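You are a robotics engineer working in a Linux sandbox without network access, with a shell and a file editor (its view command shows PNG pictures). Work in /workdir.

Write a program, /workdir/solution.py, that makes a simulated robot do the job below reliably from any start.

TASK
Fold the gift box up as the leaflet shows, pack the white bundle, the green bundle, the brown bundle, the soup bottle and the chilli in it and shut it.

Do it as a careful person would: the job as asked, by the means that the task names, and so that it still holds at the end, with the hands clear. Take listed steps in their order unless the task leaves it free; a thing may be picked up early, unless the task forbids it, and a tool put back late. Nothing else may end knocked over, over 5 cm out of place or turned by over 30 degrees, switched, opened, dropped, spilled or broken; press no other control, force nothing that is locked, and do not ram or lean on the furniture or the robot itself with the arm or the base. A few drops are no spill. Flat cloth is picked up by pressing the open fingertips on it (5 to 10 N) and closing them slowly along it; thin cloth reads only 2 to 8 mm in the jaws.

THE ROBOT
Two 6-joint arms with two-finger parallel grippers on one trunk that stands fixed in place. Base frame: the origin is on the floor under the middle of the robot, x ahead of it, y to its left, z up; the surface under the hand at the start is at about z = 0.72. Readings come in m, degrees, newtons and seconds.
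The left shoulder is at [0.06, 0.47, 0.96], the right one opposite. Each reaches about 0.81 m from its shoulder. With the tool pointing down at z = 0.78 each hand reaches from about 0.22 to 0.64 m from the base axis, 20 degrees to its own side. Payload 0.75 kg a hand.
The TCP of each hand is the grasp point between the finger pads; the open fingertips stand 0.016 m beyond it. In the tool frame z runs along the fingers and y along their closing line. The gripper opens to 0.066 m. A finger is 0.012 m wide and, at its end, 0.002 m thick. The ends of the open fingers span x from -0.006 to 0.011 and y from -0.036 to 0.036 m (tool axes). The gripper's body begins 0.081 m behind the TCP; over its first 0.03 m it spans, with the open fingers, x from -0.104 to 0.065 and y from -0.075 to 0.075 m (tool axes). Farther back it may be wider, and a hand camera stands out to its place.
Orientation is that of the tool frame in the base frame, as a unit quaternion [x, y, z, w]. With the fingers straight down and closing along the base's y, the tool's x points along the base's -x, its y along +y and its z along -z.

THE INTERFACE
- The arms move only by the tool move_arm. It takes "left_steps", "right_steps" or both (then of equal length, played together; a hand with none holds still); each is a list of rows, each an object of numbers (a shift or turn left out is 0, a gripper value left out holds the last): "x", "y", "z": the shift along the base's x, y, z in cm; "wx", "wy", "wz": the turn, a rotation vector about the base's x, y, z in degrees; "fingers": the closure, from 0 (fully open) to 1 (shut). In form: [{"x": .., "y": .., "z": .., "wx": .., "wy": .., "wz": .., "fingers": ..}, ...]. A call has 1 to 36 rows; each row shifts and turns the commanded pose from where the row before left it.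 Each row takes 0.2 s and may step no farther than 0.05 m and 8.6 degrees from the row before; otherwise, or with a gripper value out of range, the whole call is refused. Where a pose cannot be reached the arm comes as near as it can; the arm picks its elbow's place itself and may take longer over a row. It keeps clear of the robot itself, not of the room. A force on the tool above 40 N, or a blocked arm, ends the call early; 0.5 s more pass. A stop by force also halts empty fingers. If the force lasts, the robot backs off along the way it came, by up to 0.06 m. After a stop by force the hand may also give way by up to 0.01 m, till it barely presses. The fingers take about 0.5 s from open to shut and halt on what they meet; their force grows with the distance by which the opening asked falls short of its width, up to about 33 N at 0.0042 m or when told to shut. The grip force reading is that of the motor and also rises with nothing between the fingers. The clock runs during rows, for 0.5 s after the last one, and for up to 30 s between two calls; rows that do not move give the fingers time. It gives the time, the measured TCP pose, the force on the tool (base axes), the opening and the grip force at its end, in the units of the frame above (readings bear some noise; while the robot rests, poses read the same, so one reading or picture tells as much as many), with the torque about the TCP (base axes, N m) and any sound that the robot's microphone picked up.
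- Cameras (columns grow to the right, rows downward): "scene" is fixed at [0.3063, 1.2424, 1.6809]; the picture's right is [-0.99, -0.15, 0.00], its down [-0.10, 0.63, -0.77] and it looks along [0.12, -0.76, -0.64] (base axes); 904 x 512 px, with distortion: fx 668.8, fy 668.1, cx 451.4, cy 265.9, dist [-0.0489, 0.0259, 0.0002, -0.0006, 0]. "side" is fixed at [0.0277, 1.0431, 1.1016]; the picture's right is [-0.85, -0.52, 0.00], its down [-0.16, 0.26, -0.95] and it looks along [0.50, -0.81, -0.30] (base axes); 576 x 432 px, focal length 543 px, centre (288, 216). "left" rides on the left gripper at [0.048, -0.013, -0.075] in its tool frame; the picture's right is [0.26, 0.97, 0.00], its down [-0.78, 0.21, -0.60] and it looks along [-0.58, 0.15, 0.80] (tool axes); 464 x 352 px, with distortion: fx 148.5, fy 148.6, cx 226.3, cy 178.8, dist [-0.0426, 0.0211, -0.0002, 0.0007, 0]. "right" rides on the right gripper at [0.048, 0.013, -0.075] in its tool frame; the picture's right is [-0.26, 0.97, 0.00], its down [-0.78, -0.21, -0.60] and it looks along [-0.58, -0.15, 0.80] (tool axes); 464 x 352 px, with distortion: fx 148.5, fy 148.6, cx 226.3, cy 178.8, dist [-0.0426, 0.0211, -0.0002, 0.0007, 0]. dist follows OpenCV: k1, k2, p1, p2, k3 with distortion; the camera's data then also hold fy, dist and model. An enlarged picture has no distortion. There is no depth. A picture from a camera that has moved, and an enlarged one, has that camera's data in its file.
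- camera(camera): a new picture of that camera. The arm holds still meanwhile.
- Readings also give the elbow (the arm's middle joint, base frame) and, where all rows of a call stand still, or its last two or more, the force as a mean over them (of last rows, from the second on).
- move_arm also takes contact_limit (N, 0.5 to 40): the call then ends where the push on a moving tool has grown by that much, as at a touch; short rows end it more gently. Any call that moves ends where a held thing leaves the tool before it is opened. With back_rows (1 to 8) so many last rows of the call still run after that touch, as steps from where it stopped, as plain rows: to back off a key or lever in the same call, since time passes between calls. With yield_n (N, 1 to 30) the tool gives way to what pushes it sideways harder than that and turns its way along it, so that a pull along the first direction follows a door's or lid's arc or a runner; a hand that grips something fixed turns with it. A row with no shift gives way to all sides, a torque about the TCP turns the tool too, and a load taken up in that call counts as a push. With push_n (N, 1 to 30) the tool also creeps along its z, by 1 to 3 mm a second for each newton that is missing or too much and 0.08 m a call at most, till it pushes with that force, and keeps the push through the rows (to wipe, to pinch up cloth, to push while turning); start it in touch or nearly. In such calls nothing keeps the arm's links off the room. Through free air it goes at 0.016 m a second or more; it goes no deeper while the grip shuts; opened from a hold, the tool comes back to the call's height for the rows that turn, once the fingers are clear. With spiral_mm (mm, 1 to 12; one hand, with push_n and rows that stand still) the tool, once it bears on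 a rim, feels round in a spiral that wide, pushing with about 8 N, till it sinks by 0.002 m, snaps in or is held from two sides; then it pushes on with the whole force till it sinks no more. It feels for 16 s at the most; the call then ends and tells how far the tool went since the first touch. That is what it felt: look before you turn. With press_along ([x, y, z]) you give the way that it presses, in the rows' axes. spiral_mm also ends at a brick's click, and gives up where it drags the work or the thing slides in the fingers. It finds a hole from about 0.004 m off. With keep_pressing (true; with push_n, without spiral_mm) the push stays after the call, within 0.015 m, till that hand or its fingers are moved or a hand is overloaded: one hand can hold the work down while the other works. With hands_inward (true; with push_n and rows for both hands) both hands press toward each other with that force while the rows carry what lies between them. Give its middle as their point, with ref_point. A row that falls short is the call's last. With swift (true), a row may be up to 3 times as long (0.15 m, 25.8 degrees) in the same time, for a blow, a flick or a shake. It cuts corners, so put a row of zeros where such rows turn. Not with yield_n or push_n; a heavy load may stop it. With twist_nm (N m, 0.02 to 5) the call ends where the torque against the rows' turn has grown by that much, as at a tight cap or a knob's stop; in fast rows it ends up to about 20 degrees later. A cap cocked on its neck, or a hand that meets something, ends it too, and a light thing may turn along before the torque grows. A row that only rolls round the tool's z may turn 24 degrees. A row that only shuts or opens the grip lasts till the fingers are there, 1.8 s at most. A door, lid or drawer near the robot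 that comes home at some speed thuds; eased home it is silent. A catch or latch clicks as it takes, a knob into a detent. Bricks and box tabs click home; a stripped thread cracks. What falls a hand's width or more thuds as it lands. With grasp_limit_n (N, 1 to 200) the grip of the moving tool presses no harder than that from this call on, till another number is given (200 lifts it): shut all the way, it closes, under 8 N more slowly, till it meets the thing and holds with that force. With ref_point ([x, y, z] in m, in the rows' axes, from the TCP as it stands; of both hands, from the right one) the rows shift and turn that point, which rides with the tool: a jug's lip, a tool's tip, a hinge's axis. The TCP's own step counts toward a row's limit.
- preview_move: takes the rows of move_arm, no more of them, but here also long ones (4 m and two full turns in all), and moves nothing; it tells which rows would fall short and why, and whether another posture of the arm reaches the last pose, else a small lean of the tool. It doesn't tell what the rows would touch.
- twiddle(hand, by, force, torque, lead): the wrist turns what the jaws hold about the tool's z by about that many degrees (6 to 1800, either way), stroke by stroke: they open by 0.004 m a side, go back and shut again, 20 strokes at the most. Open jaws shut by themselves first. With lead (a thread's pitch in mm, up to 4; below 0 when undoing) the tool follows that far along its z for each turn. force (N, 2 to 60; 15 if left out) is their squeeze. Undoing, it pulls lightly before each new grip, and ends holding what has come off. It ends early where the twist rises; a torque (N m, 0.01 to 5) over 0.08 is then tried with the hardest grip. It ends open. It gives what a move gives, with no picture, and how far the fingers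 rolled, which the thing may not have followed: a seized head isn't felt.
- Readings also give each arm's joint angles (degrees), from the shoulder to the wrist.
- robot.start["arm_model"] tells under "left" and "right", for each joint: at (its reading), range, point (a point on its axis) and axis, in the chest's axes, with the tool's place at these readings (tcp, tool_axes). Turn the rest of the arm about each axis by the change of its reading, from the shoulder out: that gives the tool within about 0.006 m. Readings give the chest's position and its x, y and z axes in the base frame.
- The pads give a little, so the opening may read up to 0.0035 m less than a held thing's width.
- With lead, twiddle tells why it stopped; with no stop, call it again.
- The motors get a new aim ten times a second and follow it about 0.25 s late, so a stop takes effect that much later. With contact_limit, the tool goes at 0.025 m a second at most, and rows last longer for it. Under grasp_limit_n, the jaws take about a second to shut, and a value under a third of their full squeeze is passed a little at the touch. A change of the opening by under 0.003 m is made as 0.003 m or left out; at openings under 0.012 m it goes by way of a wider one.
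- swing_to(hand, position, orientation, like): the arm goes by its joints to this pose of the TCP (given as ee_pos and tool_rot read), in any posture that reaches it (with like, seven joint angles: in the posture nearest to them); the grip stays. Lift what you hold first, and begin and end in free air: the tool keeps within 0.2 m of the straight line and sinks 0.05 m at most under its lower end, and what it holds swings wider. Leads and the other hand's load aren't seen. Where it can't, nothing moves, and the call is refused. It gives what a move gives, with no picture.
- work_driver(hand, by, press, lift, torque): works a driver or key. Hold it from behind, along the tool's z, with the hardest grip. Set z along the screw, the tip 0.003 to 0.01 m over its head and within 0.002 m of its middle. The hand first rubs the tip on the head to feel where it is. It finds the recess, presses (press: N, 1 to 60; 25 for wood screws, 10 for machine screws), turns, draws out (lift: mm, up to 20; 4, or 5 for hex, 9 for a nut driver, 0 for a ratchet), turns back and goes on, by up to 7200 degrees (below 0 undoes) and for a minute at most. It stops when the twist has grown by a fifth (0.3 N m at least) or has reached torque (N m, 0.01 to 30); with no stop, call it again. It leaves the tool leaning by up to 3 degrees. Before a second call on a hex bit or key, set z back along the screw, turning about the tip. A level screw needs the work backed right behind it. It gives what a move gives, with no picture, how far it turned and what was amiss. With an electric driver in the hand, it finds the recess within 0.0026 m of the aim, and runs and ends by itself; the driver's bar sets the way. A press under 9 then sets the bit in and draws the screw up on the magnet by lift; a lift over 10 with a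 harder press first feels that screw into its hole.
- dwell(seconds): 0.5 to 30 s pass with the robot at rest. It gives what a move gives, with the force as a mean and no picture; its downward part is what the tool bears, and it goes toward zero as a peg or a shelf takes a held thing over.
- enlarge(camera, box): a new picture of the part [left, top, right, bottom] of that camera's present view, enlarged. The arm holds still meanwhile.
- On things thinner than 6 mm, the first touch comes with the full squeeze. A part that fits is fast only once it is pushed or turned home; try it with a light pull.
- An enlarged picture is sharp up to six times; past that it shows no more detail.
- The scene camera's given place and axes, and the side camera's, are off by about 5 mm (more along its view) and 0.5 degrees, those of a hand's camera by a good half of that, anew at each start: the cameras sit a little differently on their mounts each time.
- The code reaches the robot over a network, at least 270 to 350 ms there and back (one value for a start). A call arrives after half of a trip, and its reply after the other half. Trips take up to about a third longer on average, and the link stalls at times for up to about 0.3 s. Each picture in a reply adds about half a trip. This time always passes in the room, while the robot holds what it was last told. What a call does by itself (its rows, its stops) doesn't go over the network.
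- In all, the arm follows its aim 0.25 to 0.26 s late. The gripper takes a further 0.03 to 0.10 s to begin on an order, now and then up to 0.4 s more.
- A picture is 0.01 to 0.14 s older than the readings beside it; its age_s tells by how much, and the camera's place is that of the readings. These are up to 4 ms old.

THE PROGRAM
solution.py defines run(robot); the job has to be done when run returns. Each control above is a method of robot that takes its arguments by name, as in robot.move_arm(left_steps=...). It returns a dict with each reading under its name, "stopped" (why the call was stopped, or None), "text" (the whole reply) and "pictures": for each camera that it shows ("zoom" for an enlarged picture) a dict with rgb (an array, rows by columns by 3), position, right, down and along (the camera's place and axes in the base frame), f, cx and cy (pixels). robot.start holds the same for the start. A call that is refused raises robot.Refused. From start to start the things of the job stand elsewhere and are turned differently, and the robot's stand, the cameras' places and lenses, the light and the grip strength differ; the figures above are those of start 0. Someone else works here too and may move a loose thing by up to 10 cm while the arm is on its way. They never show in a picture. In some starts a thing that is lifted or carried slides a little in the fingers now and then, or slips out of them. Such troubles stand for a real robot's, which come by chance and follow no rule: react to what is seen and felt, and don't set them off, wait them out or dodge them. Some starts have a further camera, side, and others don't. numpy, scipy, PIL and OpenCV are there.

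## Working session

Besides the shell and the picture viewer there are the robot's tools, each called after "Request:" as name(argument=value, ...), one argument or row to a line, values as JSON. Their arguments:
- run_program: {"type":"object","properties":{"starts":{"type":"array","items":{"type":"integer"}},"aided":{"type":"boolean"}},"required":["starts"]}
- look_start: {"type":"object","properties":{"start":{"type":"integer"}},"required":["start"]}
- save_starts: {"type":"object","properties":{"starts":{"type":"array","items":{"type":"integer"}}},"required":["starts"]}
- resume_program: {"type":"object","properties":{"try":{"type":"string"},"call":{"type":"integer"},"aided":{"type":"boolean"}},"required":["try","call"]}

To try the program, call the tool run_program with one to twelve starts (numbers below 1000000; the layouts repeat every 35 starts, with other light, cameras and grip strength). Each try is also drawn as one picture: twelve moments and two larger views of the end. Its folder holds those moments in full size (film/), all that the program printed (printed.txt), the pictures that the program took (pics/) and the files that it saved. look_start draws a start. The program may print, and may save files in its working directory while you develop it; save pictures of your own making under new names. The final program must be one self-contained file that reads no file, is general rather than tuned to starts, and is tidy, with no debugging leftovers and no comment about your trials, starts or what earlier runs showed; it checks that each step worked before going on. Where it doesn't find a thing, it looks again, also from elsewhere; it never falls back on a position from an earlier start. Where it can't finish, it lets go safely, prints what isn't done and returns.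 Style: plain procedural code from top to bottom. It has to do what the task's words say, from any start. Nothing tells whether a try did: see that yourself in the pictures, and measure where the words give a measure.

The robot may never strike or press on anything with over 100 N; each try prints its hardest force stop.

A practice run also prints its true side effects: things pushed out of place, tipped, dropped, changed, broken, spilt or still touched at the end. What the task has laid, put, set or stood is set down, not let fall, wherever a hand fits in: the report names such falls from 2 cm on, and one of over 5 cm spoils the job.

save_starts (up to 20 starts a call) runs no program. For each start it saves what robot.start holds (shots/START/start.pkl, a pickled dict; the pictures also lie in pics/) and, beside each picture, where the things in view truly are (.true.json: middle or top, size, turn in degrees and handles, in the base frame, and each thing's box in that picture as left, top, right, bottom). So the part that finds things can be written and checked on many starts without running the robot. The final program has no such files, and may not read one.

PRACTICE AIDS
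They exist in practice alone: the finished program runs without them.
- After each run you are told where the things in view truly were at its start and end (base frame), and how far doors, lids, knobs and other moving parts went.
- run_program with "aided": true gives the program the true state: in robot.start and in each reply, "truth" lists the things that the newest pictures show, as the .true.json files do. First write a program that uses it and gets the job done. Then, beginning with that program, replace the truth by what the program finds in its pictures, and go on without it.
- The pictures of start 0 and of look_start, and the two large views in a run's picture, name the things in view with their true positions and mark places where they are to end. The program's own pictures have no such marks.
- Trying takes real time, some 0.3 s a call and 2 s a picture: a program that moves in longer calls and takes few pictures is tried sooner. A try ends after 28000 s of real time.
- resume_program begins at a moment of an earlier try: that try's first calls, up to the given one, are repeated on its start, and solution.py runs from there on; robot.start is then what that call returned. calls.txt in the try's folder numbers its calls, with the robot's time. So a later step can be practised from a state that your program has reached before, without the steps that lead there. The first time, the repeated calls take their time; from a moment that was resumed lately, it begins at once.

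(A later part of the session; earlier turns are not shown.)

```bash
cd /workdir/src && ls -la && wc -l *.py && cat a_arms.py
```

```text
total 156
drwxr-xr-x  2 agent agent  4096 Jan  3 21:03 .
drwxr-xr-x 10 agent agent  4096 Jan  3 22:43 ..
-rw-r--r--  1 agent agent 12542 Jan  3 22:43 a_arms.py
-rw-r--r--  1 agent agent 17951 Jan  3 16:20 b_box.py
-rw-r--r--  1 agent agent  6888 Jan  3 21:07 c_find.py
-rw-r--r--  1 agent agent 10854 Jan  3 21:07 d_carry.py
-rw-r--r--  1 agent agent  2276 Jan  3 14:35 dry.py
-rw-r--r--  1 agent agent 20380 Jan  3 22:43 e_fold.py
-rw-r--r--  1 agent agent   427 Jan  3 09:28 ed.py
-rw-r--r--  1 agent agent   951 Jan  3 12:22 marg.py
-rwxr-xr-x  1 agent agent   124 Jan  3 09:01 mk
-rw-r--r--  1 agent agent  1104 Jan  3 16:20 off.py
-rw-r--r--  1 agent agent  6824 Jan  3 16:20 shim.py
-rw-r--r--  1 agent agent   660 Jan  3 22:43 t1.py
-rw-r--r--  1 agent agent  1804 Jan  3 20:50 t2.py
-rw-r--r--  1 agent agent   839 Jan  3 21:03 t3.py
-rw-r--r--  1 agent agent  2423 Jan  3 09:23 t4.py
-rw-r--r--  1 agent agent   715 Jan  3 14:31 t5.py
-rw-r--r--  1 agent agent   633 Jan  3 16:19 t6.py
-rw-r--r--  1 agent agent   876 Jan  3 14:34 t7.py
-rw-r--r--  1 agent agent    77 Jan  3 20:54 var.py
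-rw-r--r--  1 agent agent    37 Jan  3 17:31 x_full.py
-rw-r--r--  1 agent agent   329 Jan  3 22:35 x_in.py
-rw-r--r--  1 agent agent  1110 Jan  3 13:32 x_rec.py
  327 a_arms.py
  363 b_box.py
  116 c_find.py
  244 d_carry.py
   32 dry.py
  507 e_fold.py
    7 ed.py
   16 marg.py
   13 off.py
  114 shim.py
   11 t1.py
   24 t2.py
   11 t3.py
   29 t4.py
    8 t5.py
   13 t6.py
   12 t7.py
    3 var.py
    3 x_full.py
   13 x_in.py
   20 x_rec.py
 1886 total
"""Fold the gift box, pack the five things in it and shut it.

Lengths are in mm, angles in degrees and forces in N. The table frame is the base frame with z = 0
on the table. The box frame lies under the middle of the box's floor, with u along the front wall
and v toward the lid. Card springs back, so every crease is first folded well past its final angle.
"""
import itertools
import re

import cv2
import numpy as np
from scipy.optimize import least_squares
from scipy.spatial.transform import Rotation

# What is known so far: the robot, its last reply, each arm, the box and the things to pack.
state = {}


class Trouble(Exception):
    """A step did not work."""


def require(condition, complaint):
    if not condition:
        raise Trouble(complaint)


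# ---------------------------------------------------------------------------------------- geometry

UP = np.array([0.0, 0.0, 1.0])
DOWN = np.diag([-1.0, 1.0, -1.0])


def rx(angle):
    c, s = np.cos(np.radians(angle)), np.sin(np.radians(angle))
    return np.array([[1, 0, 0], [0, c, -s], [0, s, c]])


def ry(angle):
    c, s = np.cos(np.radians(angle)), np.sin(np.radians(angle))
    return np.array([[c, 0, s], [0, 1, 0], [-s, 0, c]])


def rz(angle):
    c, s = np.cos(np.radians(angle)), np.sin(np.radians(angle))
    return np.array([[c, -s, 0], [s, c, 0], [0, 0, 1]])


def matrix(turn):
    return Rotation.from_rotvec(np.radians(turn)).as_matrix()


def turn_of(R):
    return Rotation.from_matrix(R).as_rotvec(degrees=True)


def length(vector):
    return np.linalg.norm(vector, axis=-1)


def pointing(heading, lean_u=0, lean_v=0):
    """Fingers down and closing along v, then turned by heading, the wrist leaning toward u and v."""
    return matrix([-lean_v, lean_u, 0]) @ rz(heading) @ DOWN


def box_frame():
    box = state["box"]
    return rz(box["yaw"]), np.array([box["x"], box["y"], 0])


def in_box_frame(point):
    axes, origin = box_frame()
    return (point - origin) @ axes


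# -------------------------------------------------------------------------------------------- arms

HANDS = {"left": -1, "right": 1}
TABLE_HEIGHT = 720
UPPER_ARM, FOREARM, HAND, ELBOW_KINK = 305.85, 300.0, 199.7, 11.227
LIMITS = np.array([[-175, 175], [-104, 70], [2, 178], [-175, 175], [-105, 126], [-175, 175]])
STIFFNESS = np.array([43, 265, 227, 78, 37, 10.4]) * 1000  # N mm per radian
TIP = np.array([3.0, 0.0, 16.0])  # the point between the fingertips, from the TCP
OPEN = 66
FULL_GRIP = 200
# Corners of the gripper's body and of its cameras, from the tip, in tool axes.
HULL = np.array([(x, side * y, z) for side in (-1, 1) for x, y, z in (
    (22, 75, -97), (-22, 75, -97), (22, 75, -130), (-22, 75, -130),
    (65, 22, -91), (-104, 25, -97), (-120, 25, -130))])


def shoulder(hand):
    return np.array([60.0, -470.0 * HANDS[hand], 960.0 - TABLE_HEIGHT])


def forward(hand, q):
    """The TCP's place, the tool's axes and the Jacobian at the joint angles q."""
    s = HANDS[hand]
    R1 = rz(s * q[0])
    R3 = R1 @ ry(q[1] + q[2] - 90)
    R4 = R3 @ rx(s * q[3])
    R = R4 @ ry(q[4]) @ rx(s * q[5]) @ ry(90)
    base = shoulder(hand)
    elbow = base + R1 @ ry(q[1] + ELBOW_KINK) @ UP * UPPER_ARM
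    wrist = elbow + R3[:, 0] * FOREARM
    p = wrist + R[:, 2] * HAND
    axes = np.array([s * UP, R1[:, 1], R1[:, 1], s * R3[:, 0], R4[:, 1], s * R[:, 2]])
    pivots = np.array([base, base, elbow, wrist, wrist, wrist])
    return p, R, np.r_[np.cross(axes, p - pivots).T, axes.T]


def inverse(hand, p, R):
    """The joint angles for a pose of the TCP, or None if it is too far."""
    s = HANDS[hand]
    wrist = p - HAND * R[:, 2] - shoulder(hand)
    c = (wrist @ wrist - UPPER_ARM ** 2 - FOREARM ** 2) / (2 * UPPER_ARM * FOREARM)
    if abs(c) > 1:
        return None
    inward = np.arctan2(FOREARM * np.sqrt(1 - c * c), UPPER_ARM + FOREARM * c)
    q1 = np.degrees(np.arctan2(wrist[1], wrist[0]))
    q2 = np.degrees(np.arctan2(length(wrist[:2]), wrist[2]) - inward) - ELBOW_KINK
    q3 = np.degrees(np.arccos(c)) + ELBOW_KINK
    M = (rz(q1) @ ry(q2 + q3 - 90)).T @ R @ ry(-90)
    q4, q5, q6 = np.degrees([np.arctan2(M[1, 0], -M[2, 0]), np.arccos(np.clip(M[0, 0], -1, 1)),
                             np.arctan2(M[0, 1], M[0, 2])])
    return np.array([s * q1, q2, q3, s * q4, q5, s * q6])


def levers(hand, q):
    """The level distances (m) from each joint's axis to the TCP and to the wrist."""
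    _, R, J = forward(hand, q)
    return J[2] / 1000, (J[2] - HAND * np.cross(J[3:].T, R[:, 2])[:, 2]) / 1000


def misreading(hand, q, errors):
    """How far the joints truly lie from their readings: fixed offsets, and flex under the weight."""
    tool, wrist = levers(hand, q)
    return errors[:6] + np.r_[0, errors[6:10] * [wrist[1], wrist[2], tool[3], tool[4]], 0]


def lead(hand, q, load):
    """How far the command must lead each joint to bear the weight and a load, and its friction."""
    tool, wrist = levers(hand, q)
    _, R, J = forward(hand, q)
    torque = J.T @ np.r_[load[:3], load[3:] + np.cross(R @ TIP, load[:3])]
    sag = [0, 2.7 * wrist[1], 2.37 * wrist[2] - 0.56 * tool[2], 2.9 * tool[3], 4.5 * tool[4], 0]
    give = np.degrees(torque / STIFFNESS)
    friction = [0.34, max(0.15, abs(1.55 * wrist[1] + 0.5 * give[1])), 0.19 + abs(0.87 * wrist[2] + 0.45 * give[2]),
                0.16, 0.09, 0.32]
    return sag + give, np.array(friction)


def joints(hand):
    """The joint readings, refined with the TCP's finer reading."""
    reply = state["reply"]
    q = np.delete(reply[hand + "_joint angles"], 2).astype(float)
    p, _, J = forward(hand, q)
    miss = np.array(reply[hand + "_ee_pos"]) * 1000 - TABLE_HEIGHT * UP - p
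    q[:3] += np.degrees(np.linalg.lstsq(J[:3, :3], miss, rcond=0.05)[0])
    return q


def opening(hand):
    return state["reply"][hand + "_gripper_width"] * 1000


def tip_pose(hand, q):
    """Where the tip truly is when the joints read q."""
    p, R, _ = forward(hand, q + misreading(hand, q, state[hand]["errors"]))
    return p + R @ TIP, R


def finger(hand, y=0):
    """The point y along the closing line from the tip, in the box frame."""
    p, R = tip_pose(hand, joints(hand))
    return in_box_frame(p + R[:, 1] * y)


def solve(hand, p, R):
    """The readings at which the tip truly has this pose, or None."""
    q = inverse(hand, p - R @ TIP, R)
    if q is None:
        return None
    errors = state[hand]["errors"]
    q = q - misreading(hand, q - misreading(hand, q, errors), errors)
    within = (q > LIMITS[:, 0] + 1.5).all() and (q < LIMITS[:, 1] - 1.5).all()
    return q if within and q[2] > 20 and q[4] > 7 else None


def solve_nearly(hand, p, R):
    """The same, but with the wrist leaning a little toward the shoulder where that is needed."""
    axis = np.cross(UP, shoulder(hand) - p)
    answers = (solve(hand, p, matrix(lean * axis / length(axis)) @ R) for lean in range(7))
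    return next((q for q in answers if q is not None), None)


def over(point, R, width=None, y=0, push=(0, 0, 0)):
    """An aim in the table frame for the point y along the closing line, pushing there with a force."""
    arm = R[:, 1] * y
    return dict(p=point - arm, R=R, width=width, load=np.r_[push, np.cross(arm, push)])


def at(point, R, width=None, y=0, push=(0, 0, 0)):
    """The same in the box frame."""
    axes, origin = box_frame()
    return over(origin + axes @ point, axes @ R, width, y, axes @ push)


def send(hand, rows, **options):
    state["reply"] = state["robot"].move_arm(**{hand + "_steps": rows}, **options)
    state["clicks"] += state["reply"]["text"].count("click")
    return state["reply"]


def wait(seconds):
    state["reply"] = state["robot"].dwell(seconds=seconds)
    state["clicks"] += state["reply"]["text"].count("click")


def start_afresh(hand):
    """Take the arm as it stands, as the robot does after a stop."""
    q = joints(hand)
    load = np.zeros(6)
    state[hand].update(goal=q, command=q + 0.8 * lead(hand, q, load)[0], load=load, moves=0)


def play(hand, path, free):
    """Drive through a path of (joints, load, width). A move through free air also learns its miss."""
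    arm = state[hand]
    last = joints(hand) if free and not arm["load"].any() else arm["goal"]
    ahead, friction = lead(hand, last, arm["load"])
    side = np.clip((arm["command"] - last - ahead) / friction, -1, 1)
    p, R, _ = forward(hand, arm["command"])
    path = [(last, arm["load"], arm["width"])] + path
    rows, reached = [], []
    for i, (q, load, width) in enumerate(path):
        ahead, friction = lead(hand, q, load)
        side = np.clip(side + (path[max(i, 1)][0] - path[max(i, 1) - 1][0]) / 0.02, -1, 1)
        command = np.clip(q + ahead + side * friction, LIMITS[:, 0] + 0.5, LIMITS[:, 1] - 0.5)
        next_p, next_R, _ = forward(hand, command)
        step = np.r_[(next_p - p) / 10, turn_of(next_R @ R.T)]
        parts = int(max(length(step[:3]) / 4.9, length(step[3:]) / 8.5)) + 1
        row = dict(zip(("x", "y", "z", "wx", "wy", "wz"), map(float, step / parts)))
        if width != arm["width"]:
            row["fingers"] = float(np.clip(1 - width / OPEN, 0, 1))
        rows += [row] * parts
        reached += [i] * parts
        p, R = next_p, next_R
        arm.update(command=command, goal=q, load=load, width=width)
    for first in range(0, len(rows), 36):
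        reply = send(hand, rows[first:first + 36])
        if reply["stopped"] or "out of reach" in reply["text"]:
            start_afresh(hand)
            if free and not reply["stopped"] and length(forward(hand, arm["goal"])[0] - p) < 25:
                return
            require("left the tool" in reply["text"], f"the {hand} arm was stopped on its way")
            row = re.search(r"in row (\d+)", reply["text"])
            done = min(first + (int(row.group(1)) if row else 36), len(rows) - 1)
            arm["width"] = None
            return play(hand, path[reached[done]:], free)
    if free and not arm["load"].any():
        arm["command"] = command + (joints(hand) - q) * (0.35 if arm["moves"] > 1 else 0.8)
        arm["moves"] += 1


def straight_path(hand, q, load, width, aims, step, turn):
    """The path from the joints q through the aims, in steps of at most step and turn, or None."""
    p, R = tip_pose(hand, q)
    path = []
    for aim in aims:
        shift, spin, more = aim["p"] - p, turn_of(aim["R"] @ R.T), aim["load"] - load
        wider = 0 if aim["width"] is None else aim["width"] - width
        count = int(np.ceil(max(1, length(shift) / step, length(spin) / turn, length(more[:3]) / 10)))
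        for t in np.arange(1, count + 1) / count:
            before, q = q, solve_nearly(hand, p + shift * t, matrix(spin * t) @ R)
            if q is None or np.abs(q - before).max() > 90:
                return None
            path.append((q, load + more * t, width + wider * t))
        p, R, load, width = aim["p"], aim["R"], aim["load"], width + wider
    return path


def move(hand, *aims, step=30, turn=6, free=True):
    arm = state[hand]
    path = straight_path(hand, arm["goal"], arm["load"], arm["width"], aims, step, turn)
    require(path, f"the {hand} arm cannot reach where it has to go")
    play(hand, path, free)


def work(hand, *aims, step=30, turn=6):
    """A move in touch with something."""
    move(hand, *aims, step=step, turn=turn, free=False)


def swing(hand, aim):
    """Go through free air by the joints."""
    arm = state[hand]
    q = solve_nearly(hand, aim["p"], aim["R"])
    require(q is not None, f"the {hand} arm cannot reach where it has to go")
    way = q - arm["goal"]
    count = int(max(np.abs(way) @ [1.6, 1.6, 1.2, 0.5, 0.5, 0.5], np.abs(way).max()) / 7) + 1
    width = arm["width"] if aim["width"] is None else aim["width"]
    play(hand, [(arm["goal"] + way * (i + 1) / count, np.zeros(6), width) for i in range(count)], True)


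def grip(hand, width, force=FULL_GRIP):
    send(hand, [{"fingers": float(np.clip(1 - width / OPEN, 0, 1))}], grasp_limit_n=force)
    state[hand]["width"] = width


def press(hand, force, y=0):
    """Press down where the hand stands."""
    state[hand]["goal"] = joints(hand)
    R = box_frame()[0].T @ tip_pose(hand, joints(hand))[1]
    work(hand, at(finger(hand, y) - UP, R, y=y, push=-force * UP))


def rise(hand, height, width=None):
    """Stop pushing and go straight up."""
    p, R = tip_pose(hand, state[hand]["goal"])
    move(hand, over(p, R), over([p[0], p[1], max(height, p[2])], R, width))


def rest(hand):
    swing(hand, over((360, 30 - 330 * HANDS[hand], 170), pointing(45 * HANDS[hand])))
```

```bash
cd /workdir/src && cat b_box.py
```

```text
# ----------------------------------------------------------------------------------- the box's card

HALF_CARD = 1.5
POSE = ("x", "y", "yaw")


def cut_panels():
    """Each panel of the flat blank: its parent, a point and the axis of its crease, its outline."""
    def whole(half):
        return half + [(-u, v) for u, v in half[::-1]]

    def quarter(points, s, t=1):
        return [(s * u, t * v) for u, v in points][::s * t]

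    panels = {
        "floor": (None, (0, 0), (1, 0), whole([(101.5, -81.5), (101.5, 81.5)])),
        "front": ("floor", (0, -81.5), (-1, 0), whole([(104, -134.7), (104, -88), (101.5, -81.5)])),
        "top": ("front", (0, -134.7), (-1, 0), whole([(99.3, -141.5), (99.3, -134.7)])),
        "inner": ("top", (0, -141.5), (-1, 0), whole([(38.5, -193.3), (40, -196.3), (72, -196.3),
                                                      (73.5, -193.3), (96.3, -193.3), (99.3, -141.5)])),
        "back": ("floor", (0, 81.5), (1, 0), whole([(101.6, 81.5), (101.6, 134.7)])),
        "lid": ("back", (0, 134.7), (1, 0), whole([(97, 134.7), (97, 287.8)])),
        "flap": ("lid", (0, 287.8), (1, 0), whole([(92.5, 287.8), (80.7, 333)])),
    }
    side = [(101.5, -78.2), (155, -78.2), (155, 78.2), (101.5, 78.2)]
    ear = [(105.3, 78.2), (153.2, 78.2), (153.2, 119), (143, 138.7), (105.3, 138.7)]
    wing = [(97, 141), (106, 142.5), (114, 147.5), (123, 157), (133, 171.5), (142.5, 190),
            (142.5, 264), (97, 282.5)]
    for end, s in (("far", 1), ("near", -1)):
        panels[end + " side"] = ("floor", (s * 101.5, 0), (0, -s), quarter(side, s))
        panels[end + " back ear"] = (end + " side", (s * 102, 78.2), (1, 0), quarter(ear, s))
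        panels[end + " front ear"] = (end + " side", (s * 102, -78.2), (-1, 0), quarter(ear, s, -1))
        panels[end + " wing"] = ("lid", (s * 97, 0), (0, -s), quarter(wing, s))
    return {name: dict(parent=parent, hinge=np.r_[hinge, 0.0], axis=np.r_[axis, 0.0], outline=np.array(outline))
            for name, (parent, hinge, axis, outline) in panels.items()}


def mark_rims(panels):
    """Points every 5 mm round each panel: the panel's number, the point and the way out of it."""
    rims = []
    for number, panel in enumerate(panels.values()):
        for a, b in zip(panel["outline"], np.roll(panel["outline"], -1, 0)):
            count = int(length(b - a) / 5)
            du, dv = (b - a) / length(b - a)
            rims += [(number, *(a + (b - a) * (i + 0.5) / count), 0, dv, -du, 0) for i in range(count)]
    rims = np.array(rims)
    return rims[:, 0].astype(int), rims[:, 1:4], rims[:, 4:7]


PANELS = cut_panels()
RIM_PANEL, RIM_POINT, RIM_OUTWARD = mark_rims(PANELS)


def panel_frames(box):
    """The turn and shift that take each panel from the flat blank to the table frame."""
    frames = {"floor": (rz(box["yaw"]), np.array([box["x"], box["y"], HALF_CARD]))}
    for name, panel in list(PANELS.items())[1:]:
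        R, shift = frames[panel["parent"]]
        fold = matrix(panel["axis"] * box.get(name, 0))
        frames[name] = (R @ fold, shift + R @ (panel["hinge"] - fold @ panel["hinge"]))
    return frames


def rims(box):
    """The rim points in the table frame, with their ways outward and their panels' normals."""
    R, shift = (np.array(part)[RIM_PANEL] for part in zip(*panel_frames(box).values()))
    return np.einsum("nij,nj->ni", R, RIM_POINT) + shift, np.einsum("nij,nj->ni", R, RIM_OUTWARD), R[:, :, 2]


# ----------------------------------------------------------------------------------------- pictures

def note_mount(hand, picture):
    """Where the hand's camera is said to sit on the tool."""
    p, R, _ = forward(hand, joints(hand))
    place = np.array(picture["position"]) * 1000 - TABLE_HEIGHT * UP
    state[hand]["mount"] = R.T @ (place - p), R.T @ np.c_[picture["right"], picture["down"], picture["along"]]


def placed(view, errors):
    """The view with its camera where it truly was, given the errors of the arm and the mount."""
    hand, q = view["hand"], view["joints"]
    p, R, _ = forward(hand, q + misreading(hand, q, errors))
    offset, axes = state[hand]["mount"]
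    return dict(view, place=p + R @ (offset + errors[10:13]), axes=R @ matrix(errors[13:16]) @ axes)


def take_view(hand):
    wait(0.5)
    picture = state["robot"].camera(camera=hand)["pictures"][hand]
    if "mount" not in state[hand]:
        note_mount(hand, picture)
    view = dict(hand=hand, joints=joints(hand), rgb=np.asarray(picture["rgb"]),
                focus=np.array([picture["f"], picture.get("fy", picture["f"])]),
                centre=np.array([picture["cx"], picture["cy"]]), dist=picture.get("dist", np.zeros(5)))
    return placed(view, state[hand]["errors"])


def project(view, points):
    """The pixels of points in the table frame; what is far out of sight lands outside the picture."""
    rays = (points - view["place"]) @ view["axes"]
    depth = np.maximum(rays[..., 2], length(rays[..., :2]) / 2.4)
    x, y = rays[..., 0] / depth, rays[..., 1] / depth
    k1, k2, p1, p2, k3 = view["dist"]
    r = x * x + y * y
    gain = 1 + r * (k1 + r * (k2 + r * k3))
    bent = [x * gain + 2 * p1 * x * y + p2 * (r + 2 * x * x), y * gain + p1 * (r + 2 * y * y) + 2 * p2 * x * y]
    return np.stack(bent, -1) * view["focus"] + view["centre"]


def sample(image, pixels):
    pixels = np.asarray(pixels, np.float32) - 0.5
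    return cv2.remap(image, pixels[..., 0], pixels[..., 1], cv2.INTER_LINEAR)


def yellowness(view):
    """Card is yellower than the table, which may be glaring white. Also gives where it is light enough to tell."""
    rgb = cv2.GaussianBlur(view["rgb"].astype(np.float32), (0, 0), 0.7)
    light = rgb.mean(2)
    usable = cv2.medianBlur(light, 5) > 0.4 * np.percentile(light, 85)
    yellow = np.log((rgb[..., 0] + 0.5 * rgb[..., 1] + 10) / (1.5 * rgb[..., 2] + 10))
    yellow -= 0.15 * np.clip((rgb[..., 2] - 232) / 20, 0, 1)
    return yellow, cv2.erode(usable.astype(np.float32), np.ones((3, 3)))


def cover(box, shape, to_pixels):
    """The pixels that the card covers."""
    mask = np.zeros(shape, np.uint8)
    pixels = np.round((to_pixels(rims(box)[0]) - 0.5) * 16).astype(np.int32)
    for number in range(len(PANELS)):
        cv2.fillPoly(mask, [pixels[RIM_PANEL == number]], 1, shift=4)
    return cv2.morphologyEx(mask, cv2.MORPH_CLOSE, np.ones((3, 3))).astype(np.float32)


def fit_outline(model, spread, reaches):
    """Fit the card's outline to a picture. model(x) gives the view and the box for the unknowns x.

    spread is how far each unknown may be off and reaches how many pixels each round searches.
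    Gives x, its information matrix, how many points met an edge and their share of those in sight.
    Loose panels, whose angles are only guessed, don't count toward that share.
    """
    x = np.zeros(len(spread))
    prior = np.diag(1 / np.array(spread, float) ** 2)
    yellow, usable = yellowness(model(x)[0])
    for reach in reaches:
        view, box = model(x)
        points, outward, normal = rims(box)
        middle = project(view, points)
        along = project(view, points + 0.1 * np.cross(normal, outward)) - middle
        across = np.c_[along[:, 1], -along[:, 0]] / (length(along)[:, None] + 1e-9)
        across *= np.sign(((project(view, points + 0.1 * outward) - middle) * across).sum(1))[:, None]
        face = np.sign(((project(view, points + 0.1 * normal) - middle) * across).sum(1))[:, None]

        def edge(x):
            view, box = model(x)
            points, _, normal = rims(box)
            return project(view, points + HALF_CARD * face * normal)

        def lines(offsets):
            return pixels[:, None] + np.array(offsets)[:, None] * across[:, None]

        pixels = edge(x)
        covered = cover(box, yellow.shape, lambda points: project(view, points))
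        in_sight = (sample(covered, lines([2, 4])).max(1) < 0.5) & (sample(usable, lines([-2, 2])).min(1) > 0.99)
        offsets = np.arange(-reach, reach + 0.1, 0.5)
        inner, outer = lines(offsets - 1.5), lines(offsets + 1.5)
        clear = in_sight[:, None] & (np.minimum(sample(usable, inner), sample(usable, outer)) > 0.99)
        strength = (np.clip(sample(yellow, inner) - sample(yellow, outer) - 0.04, 0, 0.2) * clear / 0.1) ** 2
        J = np.stack([((edge(x + 0.01 * e) - pixels) * across).sum(1) / 0.01 for e in np.eye(len(x))], 1)
        dx = np.zeros(len(x))
        for blur in np.geomspace(0.6 * reach, max(1.2, reach / 6), 12):
            pull = strength * np.exp(-0.5 * ((offsets - (J @ dx)[:, None]) / blur) ** 2)
            total = pull.sum(1)
            weight = total / (total + 0.5) / max(1, blur / 3) ** 2
            information = J.T @ (J * weight[:, None]) + prior
            dx = np.linalg.solve(information, J.T @ (weight * (pull @ offsets) / (total + 1e-9)) - prior @ x)
        x = x + dx
    met, firm = total > 0.2, np.array([name not in state["loose"] for name in PANELS])[RIM_PANEL]
    return x, information, met.sum(), (met & firm).sum() / max(1, (in_sight & firm).sum())


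def table_grid(low, high, step, height=0):
    """Points over the table; x goes along the columns and y along the rows."""
    x, y = np.meshgrid(np.arange(low[0], high[0], step), np.arange(low[1], high[1], step))
    return np.stack([x, y, np.full(x.shape, height)], -1).astype(float)


def search_box(view, box):
    """The place and turn at which the box's outline matches the view best, anywhere within reach."""
    step, half = 4, 110
    grid = table_grid((100, -400), (750, 800), step)
    pixels = project(view, grid)
    yellow, usable = (sample(image, pixels) for image in yellowness(view))
    usable = (usable > 0.99).astype(np.float32)
    around = cv2.GaussianBlur(yellow * usable, (0, 0), 3) / (cv2.GaussianBlur(usable, (0, 0), 3) + 1e-6)
    contrast = np.clip(yellow - around, -0.03, 0.03) * usable

    def cast_on_table(points):
        rays = points - view["place"]
        spots = view["place"] - rays * view["place"][2] / np.minimum(rays[:, 2:], -1)
        return (spots[:, :2] - [box["x"], box["y"]]) / step + half + 0.5

    found = []
    for yaw in range(-60, 61, 2):
        shape = cover(dict(box, yaw=yaw), (2 * half + 1,) * 2, cast_on_table)
        match = cv2.filter2D(contrast, -1, shape - cv2.GaussianBlur(shape, (0, 0), 3), borderType=cv2.BORDER_CONSTANT)
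        found.append((match.max(), yaw, *grid[np.unravel_index(match.argmax(), match.shape)][:2]))
    _, yaw, x, y = max(found)
    return dict(box, x=x, y=y, yaw=yaw)


def fit_box(view, box, reaches):
    """The box's pose and the angles of its folded panels as the view shows them, or None."""
    names = [name for name in box if name in PANELS and name not in state["fixed"]]
    spread = dict(x=10, y=10, yaw=3, **{name: 5 for name in names})

    def model(x):
        return view, dict(box, **{name: box[name] + change for name, change in zip(spread, x)})

    x, _, count, share = fit_outline(model, list(spread.values()), reaches)
    return model(x)[1] if count > 30 and share > 0.75 else None


def find_box(view):
    return fit_box(view, search_box(view, state["box"]), (8, 5, 3))


def see_box(hand, reaches=(12, 5, 3)):
    """Measure the box from where the hand is, else from higher up. Gives the view from where it is."""
    view = take_view(hand)
    box = fit_box(view, state["box"], reaches) or find_box(view)
    if box is None:
        p, R = tip_pose(hand, state[hand]["goal"])
        rise(hand, 150)
        for spot in ((420, 0), (380, 100), (350, -50)):
            swing(hand, over((spot[0], spot[1] - 110 * HANDS[hand], 280), pointing(0)))
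            box = find_box(take_view(hand))
            if box:
                break
        require(box, "the box can't be seen")
        swing(hand, over((p[0], p[1], max(p[2], 150)), R))
    state["box"] = box
    return view


def hover(hand, point, R, width=None, y=0):
    """Go to a point above the box and look, until the box is found to have stayed where it was."""
    for _ in range(4):
        aim = at(point, R, width, y)
        swing(hand, aim)
        see_box(hand)
        if length(at(point, R, width, y)["p"] - aim["p"]) < 8:
            return
    raise Trouble("the box does not stay in one place")


# -------------------------------------------------------------------------------------- calibration

# How far the errors of an arm may go: joint offsets, flex, the camera's shift and the camera's turn.
ERROR_SPREAD = np.array([1, 1, 1, 3, 3, 4, 2, 2, 4, 4, 3, 3, 3, 0.3, 0.3, 0.3])

# Where the hands look from (x, y, z, heading, leans): first from high up, then as they will work.
FAR_STANDS = {
    "left": [(340, 250, 260, 0, 0, 0), (400, 180, 200, -90, 0, 15), (340, 330, 180, -140, 0, -10),
             (400, 300, 160, -30, -20, 0), (330, 200, 170, 20, 15, 20), (400, 230, 200, 80, -10, -15)],
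    "right": [(330, 0, 250, 0, 0, -25), (400, -10, 200, -35, -15, -30), (320, 40, 150, 30, 10, -30),
              (400, 40, 220, 90, -10, -35), (330, 30, 260, 130, 0, -25), (330, 30, 150, 165, 0, -10)],
}
NEAR_STANDS = {
    "left": [(490, 180, 120, -150, 0, 0), (490, 130, 90, -90, 0, 0), (300, 80, 110, -90, 0, 0),
             (350, 150, 120, -45, 20, -15), (400, 230, 110, 0, 0, 0), (400, 200, 110, 0, 0, 40),
             (400, 0, 100, 0, 0, 30), (450, 60, 140, 0, -25, 0), (330, -50, 120, 80, -20, 12),
             (380, 30, 110, 90, 0, 28), (300, 120, 120, 90, 0, 10), (470, 130, 120, 90, 0, 10)],
    "right": [(330, -20, 110, 150, 0, 0), (400, -40, 130, 90, 0, -10), (460, -80, 110, 90, 0, 0),
              (310, -50, 140, 45, 20, 0), (450, 0, 130, 20, -25, -10), (400, 20, 150, 0, 0, -25),
              (440, -90, 100, 0, 0, -40), (380, -90, 110, 0, 0, 0), (330, -80, 130, -40, 0, 15),
              (300, -60, 110, -90, 0, 0), (410, 0, 110, -90, 0, -30), (400, -40, 140, -80, -20, 0)],
}


def sight_blank(view):
    """Measure the hand camera's pose against the flat blank, or None if it can't be made out."""
    fits = []
    for box in (state["box"], search_box(view, state["box"])):
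        def model(x):
            return dict(view, place=view["place"] + x[:3], axes=matrix(x[3:]) @ view["axes"]), box

        x, information, count, share = fit_outline(model, [15] * 3 + [4] * 3, (16, 8, 4, 3))
        if count > 50 and share > 0.6:
            scatter = 0.5 * np.linalg.inv(information) + np.diag([0.4] * 3 + [0.12] * 3) ** 2
            weight = np.linalg.cholesky(np.linalg.inv(scatter)).T
            fits.append(dict(model(x)[0], rgb=None, box=box, weight=weight, count=count))
    return max(fits, key=lambda fit: fit["count"], default=None)


def misfit(sight, errors, pose):
    """How far a sight is from what the arm's errors and the blank's pose (x, y, yaw) make of it."""
    box, view = sight["box"], placed(sight, errors)
    turn = rz(box["yaw"] - pose[2])
    place = turn @ (view["place"] - [pose[0], pose[1], 0]) + [box["x"], box["y"], 0]
    return np.r_[sight["place"] - place, turn_of(sight["axes"] @ (turn @ view["axes"]).T)]


def fingertip_pixels(view, errors):
    """Where the front corners of the open fingertips should show in the hand's own picture."""
    offset, axes = state[view["hand"]]["mount"]
    mounted = dict(view, place=offset + errors[10:13], axes=matrix(errors[13:16]) @ axes)
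    return project(mounted, np.array([(9.3, -OPEN / 2, 14.7), (9.3, OPEN / 2, 14.7)]))


def find_fingertips(views):
    """Where those corners do show: the fingers are what stays dark in all the views."""
    grey = np.percentile([view["rgb"].mean(2) for view in views], 80, axis=0).astype(np.float32)
    corners = []
    for inward, pixel in zip((1, -1), fingertip_pixels(views[0], np.zeros(16))):
        around = table_grid(pixel - 20, pixel + 20, 0.25)[..., :2]
        patch = sample(grey, around)
        dark = around[patch < (patch.min() + np.percentile(patch, 80)) / 2]
        corners.append(dark[(dark @ [inward, -1]).argmax()])
    return dict(views[0], rgb=None, corners=np.array(corners))


def solve_errors(rounds):
    """Fit both arms' errors to rounds of sights, the blank lying still in each. Gives the misfit."""
    def unpack(z):
        return dict(zip(HANDS, z[:32].reshape(2, 16) * ERROR_SPREAD)), z[32:].reshape(-1, 3)

    def residuals(z):
        errors, poses = unpack(z)
        tips = [fingertip_pixels(state[hand]["tips"], errors[hand]) - state[hand]["tips"]["corners"] for hand in HANDS]
        seen = [sight["weight"] @ misfit(sight, errors[sight["hand"]], pose)
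                for sights, pose in zip(rounds, poses) for sight in sights]
        return np.r_[z[:32], np.ravel(tips) / 0.7, np.ravel(seen)]

    guess = [state[hand]["errors"] / ERROR_SPREAD for hand in HANDS]
    guess += [[sights[-1]["box"][key] for key in POSE] for sights in rounds]
    result = least_squares(residuals, np.concatenate(guess), max_nfev=4)
    result = least_squares(residuals, result.x, loss="soft_l1", f_scale=2, max_nfev=8, ftol=1e-3)
    errors, poses = unpack(result.x)
    for hand in HANDS:
        state[hand]["errors"] = errors[hand]
    state["box"] = dict(zip(POSE, poses[-1]))
    return np.percentile(np.abs(result.fun[-6 * len(rounds[-1]):]), 90)


def calibrate(stands):
    """Look at the flat blank from many poses and learn the arms' errors."""
    for _ in range(3):
        sights = []
        for hand in HANDS:
            views = []
            for stand in stands[hand]:
                swing(hand, over(stand[:3], pointing(*stand[3:]), OPEN))
                views.append(take_view(hand))
            rest(hand)
            sights += filter(None, map(sight_blank, views))
            state[hand]["tips"] = find_fingertips(views)
        enough = all(sum(sight["hand"] == hand for sight in sights) >= len(stands[hand]) / 2 for hand in HANDS)
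        if enough and solve_errors(state["rounds"] + [sights]) < 3:
            state["rounds"].append(sights)
            return
    raise Trouble("the flat box can't be made out")
```

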